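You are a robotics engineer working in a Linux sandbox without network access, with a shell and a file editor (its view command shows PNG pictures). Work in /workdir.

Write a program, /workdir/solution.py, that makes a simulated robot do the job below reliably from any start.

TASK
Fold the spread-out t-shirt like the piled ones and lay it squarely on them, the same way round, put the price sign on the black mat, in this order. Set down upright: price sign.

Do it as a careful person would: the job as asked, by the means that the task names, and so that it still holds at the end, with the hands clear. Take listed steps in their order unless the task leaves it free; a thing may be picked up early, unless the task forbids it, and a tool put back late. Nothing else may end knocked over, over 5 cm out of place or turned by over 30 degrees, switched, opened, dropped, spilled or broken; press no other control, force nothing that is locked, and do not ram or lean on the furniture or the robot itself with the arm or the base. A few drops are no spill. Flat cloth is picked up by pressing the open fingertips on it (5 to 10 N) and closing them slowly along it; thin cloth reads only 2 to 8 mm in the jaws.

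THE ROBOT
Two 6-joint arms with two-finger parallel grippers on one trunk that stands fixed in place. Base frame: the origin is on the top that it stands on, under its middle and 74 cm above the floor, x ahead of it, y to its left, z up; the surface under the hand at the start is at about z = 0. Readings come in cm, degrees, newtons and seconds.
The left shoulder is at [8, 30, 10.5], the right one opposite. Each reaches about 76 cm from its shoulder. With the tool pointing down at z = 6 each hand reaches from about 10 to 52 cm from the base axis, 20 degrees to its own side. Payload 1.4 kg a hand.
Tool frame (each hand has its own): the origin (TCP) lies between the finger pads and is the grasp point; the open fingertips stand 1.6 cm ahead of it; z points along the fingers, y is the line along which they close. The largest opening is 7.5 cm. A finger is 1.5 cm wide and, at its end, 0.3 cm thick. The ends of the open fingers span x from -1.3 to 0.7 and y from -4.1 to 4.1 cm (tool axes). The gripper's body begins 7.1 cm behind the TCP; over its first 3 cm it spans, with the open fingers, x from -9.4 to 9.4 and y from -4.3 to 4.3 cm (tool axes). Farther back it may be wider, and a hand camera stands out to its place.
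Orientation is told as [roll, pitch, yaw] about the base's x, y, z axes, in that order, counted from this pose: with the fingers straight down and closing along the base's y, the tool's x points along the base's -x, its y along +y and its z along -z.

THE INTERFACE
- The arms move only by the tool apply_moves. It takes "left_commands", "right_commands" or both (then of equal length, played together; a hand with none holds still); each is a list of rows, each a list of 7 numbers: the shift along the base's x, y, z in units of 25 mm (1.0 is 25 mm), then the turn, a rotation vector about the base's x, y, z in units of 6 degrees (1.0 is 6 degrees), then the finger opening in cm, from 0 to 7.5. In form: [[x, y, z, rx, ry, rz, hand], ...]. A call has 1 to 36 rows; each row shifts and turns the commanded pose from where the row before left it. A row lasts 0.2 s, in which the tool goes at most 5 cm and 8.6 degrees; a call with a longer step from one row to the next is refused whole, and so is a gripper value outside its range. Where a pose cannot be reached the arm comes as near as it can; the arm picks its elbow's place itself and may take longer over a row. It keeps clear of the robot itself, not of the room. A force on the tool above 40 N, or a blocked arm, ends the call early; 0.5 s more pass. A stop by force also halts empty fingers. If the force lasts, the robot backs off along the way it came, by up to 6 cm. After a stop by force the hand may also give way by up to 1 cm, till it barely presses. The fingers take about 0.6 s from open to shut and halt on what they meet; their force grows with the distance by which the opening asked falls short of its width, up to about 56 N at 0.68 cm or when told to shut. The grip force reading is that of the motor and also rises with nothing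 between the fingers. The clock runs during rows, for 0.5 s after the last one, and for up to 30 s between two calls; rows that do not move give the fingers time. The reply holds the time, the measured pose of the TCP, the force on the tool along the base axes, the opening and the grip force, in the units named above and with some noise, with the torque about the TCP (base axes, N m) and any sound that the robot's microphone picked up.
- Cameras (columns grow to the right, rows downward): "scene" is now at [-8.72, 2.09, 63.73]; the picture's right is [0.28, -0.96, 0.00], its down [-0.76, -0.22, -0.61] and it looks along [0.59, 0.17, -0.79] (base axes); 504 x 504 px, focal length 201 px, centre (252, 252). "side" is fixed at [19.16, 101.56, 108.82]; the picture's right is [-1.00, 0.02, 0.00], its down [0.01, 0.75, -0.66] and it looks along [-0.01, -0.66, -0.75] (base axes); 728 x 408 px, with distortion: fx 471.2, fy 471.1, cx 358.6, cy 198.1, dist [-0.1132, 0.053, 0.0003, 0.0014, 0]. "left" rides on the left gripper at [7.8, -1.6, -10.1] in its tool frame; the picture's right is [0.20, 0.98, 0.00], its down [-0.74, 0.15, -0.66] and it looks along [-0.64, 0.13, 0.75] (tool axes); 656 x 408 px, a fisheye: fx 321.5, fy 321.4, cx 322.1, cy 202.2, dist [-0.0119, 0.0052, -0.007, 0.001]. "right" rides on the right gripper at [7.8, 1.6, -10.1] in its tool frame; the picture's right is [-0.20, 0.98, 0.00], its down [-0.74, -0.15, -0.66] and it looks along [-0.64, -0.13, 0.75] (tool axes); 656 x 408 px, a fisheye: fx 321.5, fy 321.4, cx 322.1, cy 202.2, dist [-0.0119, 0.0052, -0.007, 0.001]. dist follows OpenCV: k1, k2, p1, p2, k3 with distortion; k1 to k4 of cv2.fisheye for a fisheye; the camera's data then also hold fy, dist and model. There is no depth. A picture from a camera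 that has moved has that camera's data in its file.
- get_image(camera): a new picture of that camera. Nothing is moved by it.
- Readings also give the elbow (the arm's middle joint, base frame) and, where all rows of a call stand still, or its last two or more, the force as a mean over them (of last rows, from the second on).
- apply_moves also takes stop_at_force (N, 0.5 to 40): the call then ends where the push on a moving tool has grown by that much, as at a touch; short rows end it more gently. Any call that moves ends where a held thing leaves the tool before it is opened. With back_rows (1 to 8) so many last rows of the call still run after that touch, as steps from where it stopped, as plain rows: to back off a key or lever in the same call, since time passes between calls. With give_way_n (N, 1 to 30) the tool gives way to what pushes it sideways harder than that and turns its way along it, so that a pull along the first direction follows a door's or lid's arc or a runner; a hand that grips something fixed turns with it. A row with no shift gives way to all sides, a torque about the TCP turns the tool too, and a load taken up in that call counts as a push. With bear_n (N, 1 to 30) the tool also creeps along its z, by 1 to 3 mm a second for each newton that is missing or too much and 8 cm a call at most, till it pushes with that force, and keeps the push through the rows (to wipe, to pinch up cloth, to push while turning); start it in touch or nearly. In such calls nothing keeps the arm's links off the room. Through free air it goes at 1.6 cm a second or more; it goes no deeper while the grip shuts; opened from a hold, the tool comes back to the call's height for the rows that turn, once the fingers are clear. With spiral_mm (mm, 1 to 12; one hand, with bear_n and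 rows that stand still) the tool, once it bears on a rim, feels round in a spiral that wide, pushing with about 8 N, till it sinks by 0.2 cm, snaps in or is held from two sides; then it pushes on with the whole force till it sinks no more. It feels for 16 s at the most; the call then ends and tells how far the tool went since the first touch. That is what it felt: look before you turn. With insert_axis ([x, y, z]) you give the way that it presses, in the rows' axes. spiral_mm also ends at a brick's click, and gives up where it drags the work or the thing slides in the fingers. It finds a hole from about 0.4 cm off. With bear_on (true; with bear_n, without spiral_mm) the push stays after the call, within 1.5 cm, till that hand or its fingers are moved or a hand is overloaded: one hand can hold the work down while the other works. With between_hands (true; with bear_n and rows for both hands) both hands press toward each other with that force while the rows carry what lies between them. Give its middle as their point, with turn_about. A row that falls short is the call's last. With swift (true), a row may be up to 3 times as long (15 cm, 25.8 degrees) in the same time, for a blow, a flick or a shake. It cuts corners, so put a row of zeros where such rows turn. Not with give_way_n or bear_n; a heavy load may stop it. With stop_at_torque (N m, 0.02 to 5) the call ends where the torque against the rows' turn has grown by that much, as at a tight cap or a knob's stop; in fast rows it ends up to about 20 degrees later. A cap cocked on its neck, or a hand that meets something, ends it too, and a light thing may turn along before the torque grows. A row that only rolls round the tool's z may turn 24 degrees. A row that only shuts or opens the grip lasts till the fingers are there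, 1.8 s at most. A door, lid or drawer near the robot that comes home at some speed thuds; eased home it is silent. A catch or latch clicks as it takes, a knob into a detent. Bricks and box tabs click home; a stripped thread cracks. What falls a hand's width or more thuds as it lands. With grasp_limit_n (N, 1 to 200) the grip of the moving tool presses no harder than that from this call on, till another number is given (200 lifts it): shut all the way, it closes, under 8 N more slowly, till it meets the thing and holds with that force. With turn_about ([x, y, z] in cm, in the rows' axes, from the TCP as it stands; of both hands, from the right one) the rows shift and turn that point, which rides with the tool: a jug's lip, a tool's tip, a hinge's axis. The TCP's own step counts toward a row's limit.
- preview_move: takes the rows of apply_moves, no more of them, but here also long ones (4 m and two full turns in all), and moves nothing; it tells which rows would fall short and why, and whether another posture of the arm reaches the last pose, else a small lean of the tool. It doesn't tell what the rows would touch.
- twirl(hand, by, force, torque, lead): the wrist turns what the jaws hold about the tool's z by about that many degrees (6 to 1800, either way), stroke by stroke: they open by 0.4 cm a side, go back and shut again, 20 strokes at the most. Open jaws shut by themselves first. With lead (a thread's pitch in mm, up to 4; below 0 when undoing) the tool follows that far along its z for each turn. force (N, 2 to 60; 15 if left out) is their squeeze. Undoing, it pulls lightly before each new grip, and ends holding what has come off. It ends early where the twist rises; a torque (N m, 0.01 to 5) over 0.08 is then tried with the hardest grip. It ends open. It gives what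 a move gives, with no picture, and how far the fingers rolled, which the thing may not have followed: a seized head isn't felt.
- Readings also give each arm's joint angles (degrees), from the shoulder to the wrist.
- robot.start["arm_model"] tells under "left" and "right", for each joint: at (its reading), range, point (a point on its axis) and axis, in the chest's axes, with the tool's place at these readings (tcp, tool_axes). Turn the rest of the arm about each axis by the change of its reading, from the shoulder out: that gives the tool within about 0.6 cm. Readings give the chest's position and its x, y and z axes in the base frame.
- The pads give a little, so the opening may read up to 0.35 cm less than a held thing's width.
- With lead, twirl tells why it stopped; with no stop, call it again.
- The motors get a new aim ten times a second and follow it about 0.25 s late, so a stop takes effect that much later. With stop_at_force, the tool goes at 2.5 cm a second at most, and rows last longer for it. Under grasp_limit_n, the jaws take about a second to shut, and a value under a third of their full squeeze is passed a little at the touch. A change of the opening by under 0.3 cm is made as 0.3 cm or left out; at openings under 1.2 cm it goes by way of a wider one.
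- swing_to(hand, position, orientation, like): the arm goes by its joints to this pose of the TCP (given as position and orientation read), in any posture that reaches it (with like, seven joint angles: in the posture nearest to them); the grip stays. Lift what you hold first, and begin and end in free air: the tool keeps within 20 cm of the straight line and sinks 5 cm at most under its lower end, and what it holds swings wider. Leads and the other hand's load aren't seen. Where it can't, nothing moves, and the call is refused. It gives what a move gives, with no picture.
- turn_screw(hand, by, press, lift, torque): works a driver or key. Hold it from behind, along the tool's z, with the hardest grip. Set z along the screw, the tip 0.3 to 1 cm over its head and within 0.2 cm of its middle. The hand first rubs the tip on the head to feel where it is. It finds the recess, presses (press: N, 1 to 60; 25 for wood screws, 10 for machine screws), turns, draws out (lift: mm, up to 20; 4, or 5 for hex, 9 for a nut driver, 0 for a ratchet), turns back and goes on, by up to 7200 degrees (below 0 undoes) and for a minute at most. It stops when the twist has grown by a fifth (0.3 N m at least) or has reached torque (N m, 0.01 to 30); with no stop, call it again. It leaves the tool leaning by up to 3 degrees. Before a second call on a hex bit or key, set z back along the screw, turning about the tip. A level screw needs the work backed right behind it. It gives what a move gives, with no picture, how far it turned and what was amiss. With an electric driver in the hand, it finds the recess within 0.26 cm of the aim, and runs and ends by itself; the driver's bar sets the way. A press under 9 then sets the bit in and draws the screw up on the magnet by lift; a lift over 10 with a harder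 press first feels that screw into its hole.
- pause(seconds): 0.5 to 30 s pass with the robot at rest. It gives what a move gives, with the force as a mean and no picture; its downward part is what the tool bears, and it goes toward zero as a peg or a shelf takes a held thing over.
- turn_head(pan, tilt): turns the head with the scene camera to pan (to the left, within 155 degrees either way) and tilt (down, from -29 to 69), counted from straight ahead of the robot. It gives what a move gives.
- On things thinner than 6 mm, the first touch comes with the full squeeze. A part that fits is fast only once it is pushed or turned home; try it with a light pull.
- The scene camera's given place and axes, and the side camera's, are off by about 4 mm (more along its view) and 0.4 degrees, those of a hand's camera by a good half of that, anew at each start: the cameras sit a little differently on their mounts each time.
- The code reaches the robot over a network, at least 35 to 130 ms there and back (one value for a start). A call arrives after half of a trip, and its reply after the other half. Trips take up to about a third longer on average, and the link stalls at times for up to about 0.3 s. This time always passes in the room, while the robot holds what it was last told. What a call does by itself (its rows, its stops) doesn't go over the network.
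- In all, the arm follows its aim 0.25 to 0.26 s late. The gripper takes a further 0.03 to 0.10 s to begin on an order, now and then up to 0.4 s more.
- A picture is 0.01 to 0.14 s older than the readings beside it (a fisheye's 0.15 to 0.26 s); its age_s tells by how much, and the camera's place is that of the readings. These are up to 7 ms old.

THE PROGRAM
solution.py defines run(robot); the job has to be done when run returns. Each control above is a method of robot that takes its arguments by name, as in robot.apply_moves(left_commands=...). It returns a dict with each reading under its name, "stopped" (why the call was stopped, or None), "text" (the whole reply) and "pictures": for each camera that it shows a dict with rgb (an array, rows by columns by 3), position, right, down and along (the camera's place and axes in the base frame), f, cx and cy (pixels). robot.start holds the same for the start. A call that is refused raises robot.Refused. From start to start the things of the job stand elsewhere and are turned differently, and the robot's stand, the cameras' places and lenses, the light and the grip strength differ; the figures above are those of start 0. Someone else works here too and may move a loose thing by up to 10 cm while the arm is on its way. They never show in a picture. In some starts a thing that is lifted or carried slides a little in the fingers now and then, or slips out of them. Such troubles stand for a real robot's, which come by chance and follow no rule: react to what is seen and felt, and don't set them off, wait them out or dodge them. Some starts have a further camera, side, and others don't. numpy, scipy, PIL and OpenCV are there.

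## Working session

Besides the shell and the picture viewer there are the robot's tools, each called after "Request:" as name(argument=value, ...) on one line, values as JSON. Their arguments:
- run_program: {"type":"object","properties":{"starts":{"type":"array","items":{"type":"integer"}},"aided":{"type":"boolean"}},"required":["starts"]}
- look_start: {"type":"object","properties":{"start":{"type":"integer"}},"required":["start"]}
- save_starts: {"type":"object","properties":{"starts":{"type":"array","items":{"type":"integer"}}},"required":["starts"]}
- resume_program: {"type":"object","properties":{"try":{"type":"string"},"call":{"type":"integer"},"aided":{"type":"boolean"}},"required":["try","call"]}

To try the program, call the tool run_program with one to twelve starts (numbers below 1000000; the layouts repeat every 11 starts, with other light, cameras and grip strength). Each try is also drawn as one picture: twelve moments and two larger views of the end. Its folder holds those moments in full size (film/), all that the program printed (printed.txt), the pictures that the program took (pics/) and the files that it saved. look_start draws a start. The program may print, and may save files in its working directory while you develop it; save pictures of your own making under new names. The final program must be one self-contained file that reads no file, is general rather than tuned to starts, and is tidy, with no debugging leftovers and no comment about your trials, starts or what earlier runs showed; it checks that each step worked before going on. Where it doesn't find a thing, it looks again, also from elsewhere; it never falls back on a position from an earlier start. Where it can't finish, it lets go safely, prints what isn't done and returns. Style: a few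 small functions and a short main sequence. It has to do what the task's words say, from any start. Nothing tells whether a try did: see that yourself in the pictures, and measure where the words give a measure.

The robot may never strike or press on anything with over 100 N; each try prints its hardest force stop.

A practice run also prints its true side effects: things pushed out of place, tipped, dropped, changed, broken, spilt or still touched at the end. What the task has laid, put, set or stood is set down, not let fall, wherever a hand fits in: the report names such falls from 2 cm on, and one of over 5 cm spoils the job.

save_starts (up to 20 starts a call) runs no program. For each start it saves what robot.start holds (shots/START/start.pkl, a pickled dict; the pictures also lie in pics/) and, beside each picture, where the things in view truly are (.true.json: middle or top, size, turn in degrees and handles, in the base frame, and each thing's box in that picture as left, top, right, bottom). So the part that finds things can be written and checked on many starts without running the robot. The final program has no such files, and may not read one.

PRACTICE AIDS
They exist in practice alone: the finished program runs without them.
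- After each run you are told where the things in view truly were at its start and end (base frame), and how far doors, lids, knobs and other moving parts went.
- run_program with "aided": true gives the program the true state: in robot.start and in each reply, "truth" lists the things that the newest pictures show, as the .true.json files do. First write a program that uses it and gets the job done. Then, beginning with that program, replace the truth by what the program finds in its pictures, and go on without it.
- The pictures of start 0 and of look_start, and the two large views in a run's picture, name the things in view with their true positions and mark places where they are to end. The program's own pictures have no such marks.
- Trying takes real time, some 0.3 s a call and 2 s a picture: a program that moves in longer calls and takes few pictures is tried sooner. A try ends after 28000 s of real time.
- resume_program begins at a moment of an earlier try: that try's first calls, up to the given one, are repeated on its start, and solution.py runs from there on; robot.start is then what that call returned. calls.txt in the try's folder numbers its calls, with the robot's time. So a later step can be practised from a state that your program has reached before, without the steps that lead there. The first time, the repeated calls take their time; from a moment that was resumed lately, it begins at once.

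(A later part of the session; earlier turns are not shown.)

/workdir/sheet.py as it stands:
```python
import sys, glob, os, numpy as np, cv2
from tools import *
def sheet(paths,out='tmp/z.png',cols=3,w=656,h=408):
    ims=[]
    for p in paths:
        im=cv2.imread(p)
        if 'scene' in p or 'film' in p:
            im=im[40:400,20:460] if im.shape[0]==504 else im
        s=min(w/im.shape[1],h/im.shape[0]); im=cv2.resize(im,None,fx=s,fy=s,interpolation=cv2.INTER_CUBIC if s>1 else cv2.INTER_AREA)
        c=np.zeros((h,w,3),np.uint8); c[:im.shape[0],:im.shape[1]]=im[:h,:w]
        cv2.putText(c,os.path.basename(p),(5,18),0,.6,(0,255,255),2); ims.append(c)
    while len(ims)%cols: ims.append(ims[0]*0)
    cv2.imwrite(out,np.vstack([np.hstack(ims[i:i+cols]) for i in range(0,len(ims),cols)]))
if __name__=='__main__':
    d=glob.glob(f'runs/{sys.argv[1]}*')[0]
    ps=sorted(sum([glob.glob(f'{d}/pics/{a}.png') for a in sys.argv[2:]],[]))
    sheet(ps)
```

Request:
run_program(starts=[2,4,1], aided=true)

```text
start 2: the program ran to its end; ended at 34 s after 33 calls; force stops 0; side effects: none; picture: runs/004_start2/film.png
truly, at the start (base frame, cm): red t-shirt middle [31.8, 7.8, 0.2], its own corners (two of the hem, then the upper outer ends) [[55.8, -7.6, 0.2], [54.0, 25.6, 0.2], [19.0, 32.4, 0.3], [21.6, -18.0, 0.3]], the middle of its top edge [11.5, 6.7, 0.2], 100% lying open; price sign middle [10.7, -14.0, 3.0], turned -60.0 degrees; black mat top [21.0, 47.0, 0.2], turned 90.0 degrees; folded red t-shirt middle [44.2, 52.2, 3.1], turned 91.0 degrees; folded red t-shirt middle [43.1, 52.9, 1.0], turned 89.0 degrees
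truly, at the end (base frame, cm): red t-shirt middle [32.2, 6.7, 0.9], its own corners (two of the hem, then the upper outer ends) [[36.1, -16.8, 0.2], [53.3, -5.1, 1.1], [34.6, 26.6, 0.3], [29.8, 17.7, 0.9]], the middle of its top edge [28.3, 24.3, 0.9], 56% lying open; price sign middle [10.7, -14.0, 3.0], turned -60.0 degrees; black mat top [21.0, 47.0, 0.2], turned 90.0 degrees; folded red t-shirt middle [44.2, 52.2, 3.1], turned 91.0 degrees; folded red t-shirt middle [43.1, 52.9, 1.0], turned 89.0 degrees; house wine bottle middle [-17.0, 15.0, 29.0], turned 180.0 degrees
[14.5 -2.8  0. ] [53.2 -0.7  0. ] 3.0335744591957625 27.750317898227028 3.0
go       t=3.0 real=8  | l [14.1 -2.5 10.1] [-1.  1.  2.] F[-2.  6. -3.] g3.04 | r [ 39.7 -29.4  10.6] [ 1.  1. -0.] F[-0. -0. -0.] g7.49
hover    t=4.2 real=11  | l [14.4 -2.8  2.5] [1. 0. 3.] F[0. 0. 1.] g3.04 | r [ 39.7 -29.4  10.6] [ 1.  1. -0.] F[ 0. -0. -1.] g7.49
pinch    t=12.8 real=188  | l [14.7 -3.4  0.5] [-1. -0.  4.] F[-1. -1. 10.] g0.49 | r [ 39.7 -29.4  10.6] [ 1.  1. -0.] F[0. 0. 0.] g7.49
go       t=15.2 real=273  | l [15.5 -1.3  1.1] [-22.  -0.   4.] F[ 2. -5.  1.] g0.26 | r [48.4 -1.   8.4] [  0. -27.   4.] F[-8. -5. -2.] g3.04
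hover    t=16.5 real=303  | l [15.5 -1.3  1.2] [-23.  -0.   4.] F[ 1. -5.  1.] g0.26 | r [51.9 -1.   0.8] [ -1. -26.   2.] F[-8. -7. -2.] g3.04
pinch    t=22.1 real=465  | l [15.9 -1.6  1.2] [-23.  -1.   4.] F[ 3. -4.  0.] g0.26 | r [55.6  0.6  0.4] [  2. -31.   2.] F[-14.  -6.   7.] g0.26
lift     t=23.7 real=523  | l [14.7  1.2  5.5] [-21.  -1.   4.] F[ 2.  1. -3.] g0.26 | r [54.1  1.4  1.2] [ -1. -27.   3.] F[-4. -4.  2.] g0.26
turn     t=26.4 real=603  | l [20.6 14.  15.6] [ 11.  -4. -31.] F[-3.  3. -4.] g0.26 | r [52.6 -6.6 14.5] [ 20. -22. -42.] F[6. 4. 3.] g0.23
lay      t=28.9 real=683  | l [31.  23.5 13.8] [ 39.  -1. -71.] F[ 2. -4.  2.] g0.26 | r [ 42.2 -13.8  13.9] [ 38.   1. -71.] F[3. 4. 2.] g0.23
lay      t=31.1 real=752  | l [23.3 20.5  6.7] [ 35.  -1. -74.] F[2. 0. 2.] g0.26 | r [ 33.8 -17.    5.6] [ 33.   1. -73.] F[3. 4. 1.] g0.23
off      t=33.0 real=811  | l [23.1 20.8  6.7] [ 35.   0. -73.] F[1. 1. 2.] g1.49 | r [ 32.7 -17.5   4.7] [ 33.   1. -73.] F[4. 1. 2.] g1.52

start 4: the program ran to its end; ended at 33 s after 33 calls; force stops 1, the hardest at 40 N; side effects: none; picture: runs/004_start4/film.png
truly, at the start (base frame, cm): red t-shirt middle [33.3, 11.3, 0.2], its own corners (two of the hem, then the upper outer ends) [[58.1, -2.8, 0.2], [54.6, 30.3, 0.2], [19.2, 35.2, 0.3], [24.5, -15.0, 0.3]], the middle of its top edge [13.1, 9.2, 0.2], 100% lying open; price sign middle [7.7, -9.5, 3.0], turned -133.0 degrees; black mat top [21.0, 47.0, 0.2], turned 90.0 degrees; folded red t-shirt middle [44.2, 52.2, 3.1], turned 91.0 degrees; folded red t-shirt middle [43.1, 52.9, 1.0], turned 89.0 degrees
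truly, at the end (base frame, cm): red t-shirt middle [38.3, 10.1, 0.2], its own corners (two of the hem, then the upper outer ends) [[62.8, -0.6, -2.1], [57.4, 31.2, 0.2], [21.5, 32.1, 0.2], [32.9, -16.8, 0.2]], the middle of its top edge [18.7, 5.5, 0.2], 100% lying open; price sign middle [7.7, -9.5, 3.0], turned -133.0 degrees; black mat top [21.0, 47.0, 0.2], turned 90.0 degrees; folded red t-shirt middle [44.2, 52.2, 3.1], turned 91.0 degrees; folded red t-shirt middle [43.1, 52.9, 1.0], turned 89.0 degrees; house wine bottle middle [-17.0, 15.0, 29.0], turned 180.0 degrees
[16.6 -0.1  0. ] [55.2  4.   0. ] 6.005557935622713 37.82833956374999 2.4
go       t=2.6 real=6  | l [16.3  0.1 10. ] [-1.  0.  4.] F[-3.  5. -3.] g2.46 | r [ 40.1 -29.4  11.7] [ 1. -2. -0.] F[ 0.  0. -0.] g7.49
hover    t=3.8 real=8  | l [16.4  0.1  2.6] [1. 0. 7.] F[0. 1. 2.] g2.46 | r [ 40.1 -29.4  11.7] [ 1. -2. -0.] F[ 0. -0. -0.] g7.49
pinch    t=7.8 real=43  | l [16.7 -0.5  0.4] [0. 0. 7.] F[-1.  0.  9.] g0.0 | r [ 40.1 -29.4  11.7] [ 1. -2. -0.] F[-0.  1. -0.] g7.49
go       t=11.3 real=105 stopped in row 9 (left hand): the held thing left the tool; the commanded pose is now the measured one | l [17.6  1.3  1.3] [-23.   0.   7.] F[-0.  0.  0.] g0.0 | r [50.8  3.5  8.8] [  1. -38.   6.] F[2. 2. 1.] g2.38
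hover    t=12.5 real=114  | l [17.6  1.3  1.3] [-23.   0.   7.] F[1. 0. 1.] g0.0 | r [53.7  3.8  2.6] [  0. -38.   6.] F[-9. -7. -0.] g2.38
pinch    t=20.7 real=309  | l [17.6  1.3  1.3] [-23.   0.   7.] F[-0.  0.  0.] g0.0 | r [60.2  6.4  2.6] [  6. -46.   2.] F[-10.  -6.   7.] g0.2
lift     t=22.9 real=368 stopped in row 4 (right hand): the force on the tool passed its limit at 40 N (the readings are from after the stop); the commanded pose is now the measured one | l [16.9  2.5  3.5] [-22.   0.   7.] F[0. 0. 2.] g0.0 | r [60.6  7.   5. ] [  6. -49.  -1.] F[-12.  -9.  -1.] g0.16
turn     t=26.4 real=448  | l [23.  16.2 16.4] [ 16.  -4. -36.] F[-3.  3. -4.] g0.0 | r [53.5 -7.3 19. ] [ 27. -24. -52.] F[8. 4. 5.] g0.0
lay      t=28.7 real=467  | l [30.9 23.6 14.2] [ 39.   0. -72.] F[ 1. -5.  3.] g0.0 | r [ 42.4 -14.   13.9] [ 38.   0. -72.] F[6. 2. 3.] g0.0
lay      t=31.0 real=477  | l [23.4 20.8  6.8] [ 35.  -0. -73.] F[2. 0. 2.] g0.0 | r [ 33.2 -16.7   5.2] [ 32.   1. -73.] F[4. 2. 1.] g0.0
off      t=32.9 real=491  | l [23.3 20.8  6.7] [ 35.  -1. -73.] F[ 1. -1.  2.] g1.48 | r [ 32.2 -17.3   4.4] [ 32.   1. -73.] F[3. 3. 1.] g1.48

start 1: the program ran to its end; ended at 33 s after 33 calls; force stops 0; side effects: none; picture: runs/004_start1/film.png
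truly, at the start (base frame, cm): red t-shirt middle [29.6, 3.5, 0.2], its own corners (two of the hem, then the upper outer ends) [[55.4, -8.7, 0.2], [49.3, 24.1, 0.2], [13.7, 26.2, 0.2], [22.9, -23.4, 0.3]], the middle of its top edge [9.7, -0.2, 0.2], 100% lying open; price sign middle [5.8, -14.6, 3.0], turned 131.0 degrees; black mat top [21.0, 47.0, 0.2], turned 90.0 degrees; folded red t-shirt middle [44.2, 52.2, 3.1], turned 91.0 degrees; folded red t-shirt middle [43.1, 52.9, 1.0], turned 89.0 degrees
truly, at the end (base frame, cm): red t-shirt middle [31.4, 6.0, 0.9], its own corners (two of the hem, then the upper outer ends) [[35.5, -18.5, 0.2], [53.1, -1.8, 0.3], [27.2, 24.4, 0.1], [28.7, 15.8, 0.9]], the middle of its top edge [27.0, 23.8, 1.1], 49% lying open; price sign middle [5.8, -14.6, 3.0], turned 131.0 degrees; black mat top [21.0, 47.0, 0.2], turned 90.0 degrees; folded red t-shirt middle [44.2, 52.2, 3.1], turned 91.0 degrees; folded red t-shirt middle [43.1, 52.9, 1.0], turned 89.0 degrees; house wine bottle middle [-17.0, 15.0, 29.0], turned 180.0 degrees
[13.9 -9.2  0. ] [51.9 -2.1  0. ] 10.49388227573278 23.336524117498158 4.0
go       t=3.0 real=7  | l [13.7 -9.1 10. ] [-2.  1.  9.] F[-2.  7. -2.] g4.0 | r [ 39.8 -29.5  10.6] [ 1.  1. -0.] F[-0. -0. -0.] g7.5
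hover    t=4.2 real=10  | l [13.6 -8.8  2.4] [ 2.  0. 12.] F[0. 0. 2.] g4.0 | r [ 39.8 -29.5  10.6] [ 1.  1. -0.] F[-0.  0.  1.] g7.5
pinch    t=13.3 real=207  | l [13.7 -9.5  0.6] [ 0.  0. 12.] F[ 1. -1. 10.] g0.49 | r [ 39.8 -29.5  10.6] [ 1.  1. -0.] F[ 0.  0. -0.] g7.5
go       t=15.7 real=296  | l [14.6 -7.9  0.8] [-23.   0.  12.] F[ 0. -5.  1.] g0.31 | r [47.2 -2.9  8.2] [  0. -22.  12.] F[-9. -6. -2.] g4.0
hover    t=16.6 real=323  | l [14.6 -7.9  0.8] [-23.   0.  12.] F[ 1. -4. -0.] g0.31 | r [50.9 -2.6  1. ] [ -1. -22.  10.] F[-9. -6. -5.] g4.0
pinch    t=22.0 real=538  | l [14.9 -7.9  0.9] [-23.  -0.  12.] F[ 2. -4. -0.] g0.31 | r [54.2 -1.   0.6] [  1. -27.   9.] F[-12.  -4.   9.] g0.29
lift     t=24.1 real=607  | l [12.8  0.8  9.2] [-14.  -2.   1.] F[-0.  0. -3.] g0.31 | r [50.7  0.6  3.8] [  0. -20.   5.] F[-1.  0. -1.] g0.29
turn     t=26.7 real=704  | l [19.2 12.  16. ] [  8.  -4. -28.] F[-4.  3. -4.] g0.31 | r [51.4 -6.3 15. ] [ 18. -21. -37.] F[5. 4. 3.] g0.3
lay      t=29.1 real=788  | l [31.7 23.2 14. ] [ 39.  -1. -72.] F[ 2. -5.  3.] g0.31 | r [ 43.2 -13.8  14.2] [ 39.  -1. -73.] F[5. 2. 2.] g0.29
lay      t=31.2 real=869  | l [23.3 20.7  6.6] [ 35.  -1. -73.] F[1. 1. 2.] g0.31 | r [ 33.8 -16.9   5.4] [ 32.   1. -73.] F[4. 2. 0.] g0.29
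off      t=32.8 real=901  | l [23.1 21.   6.6] [ 34.   0. -73.] F[2. 0. 2.] g1.51 | r [ 32.7 -17.3   4.6] [ 33.   1. -73.] F[3. 1. 2.] g1.5
```

```bash
cd /workdir && ls runs/004_start2/pics | grep png | tr '\n' ' '; python3 - <<'E'
from sheet import *
ps=sorted(glob.glob('runs/004_start2/pics/*.png'))[4:]
sheet(ps[:12],cols=3); sheet(ps[12:],'tmp/z2.png',cols=3)
E
```

```text
000_left.png 000_right.png 000_scene.png 000_side.png 005_left.png 010_left.png 011_right.png 012_side.png 014_left.png 015_right.png 016_side.png 017_scene.png 019_left.png 020_right.png 021_side.png 022_scene.png 024_side.png 025_scene.png 027_left.png 028_right.png 029_side.png 030_scene.png 032_left.png 033_right.png 034_side.png 035_scene.png 
```

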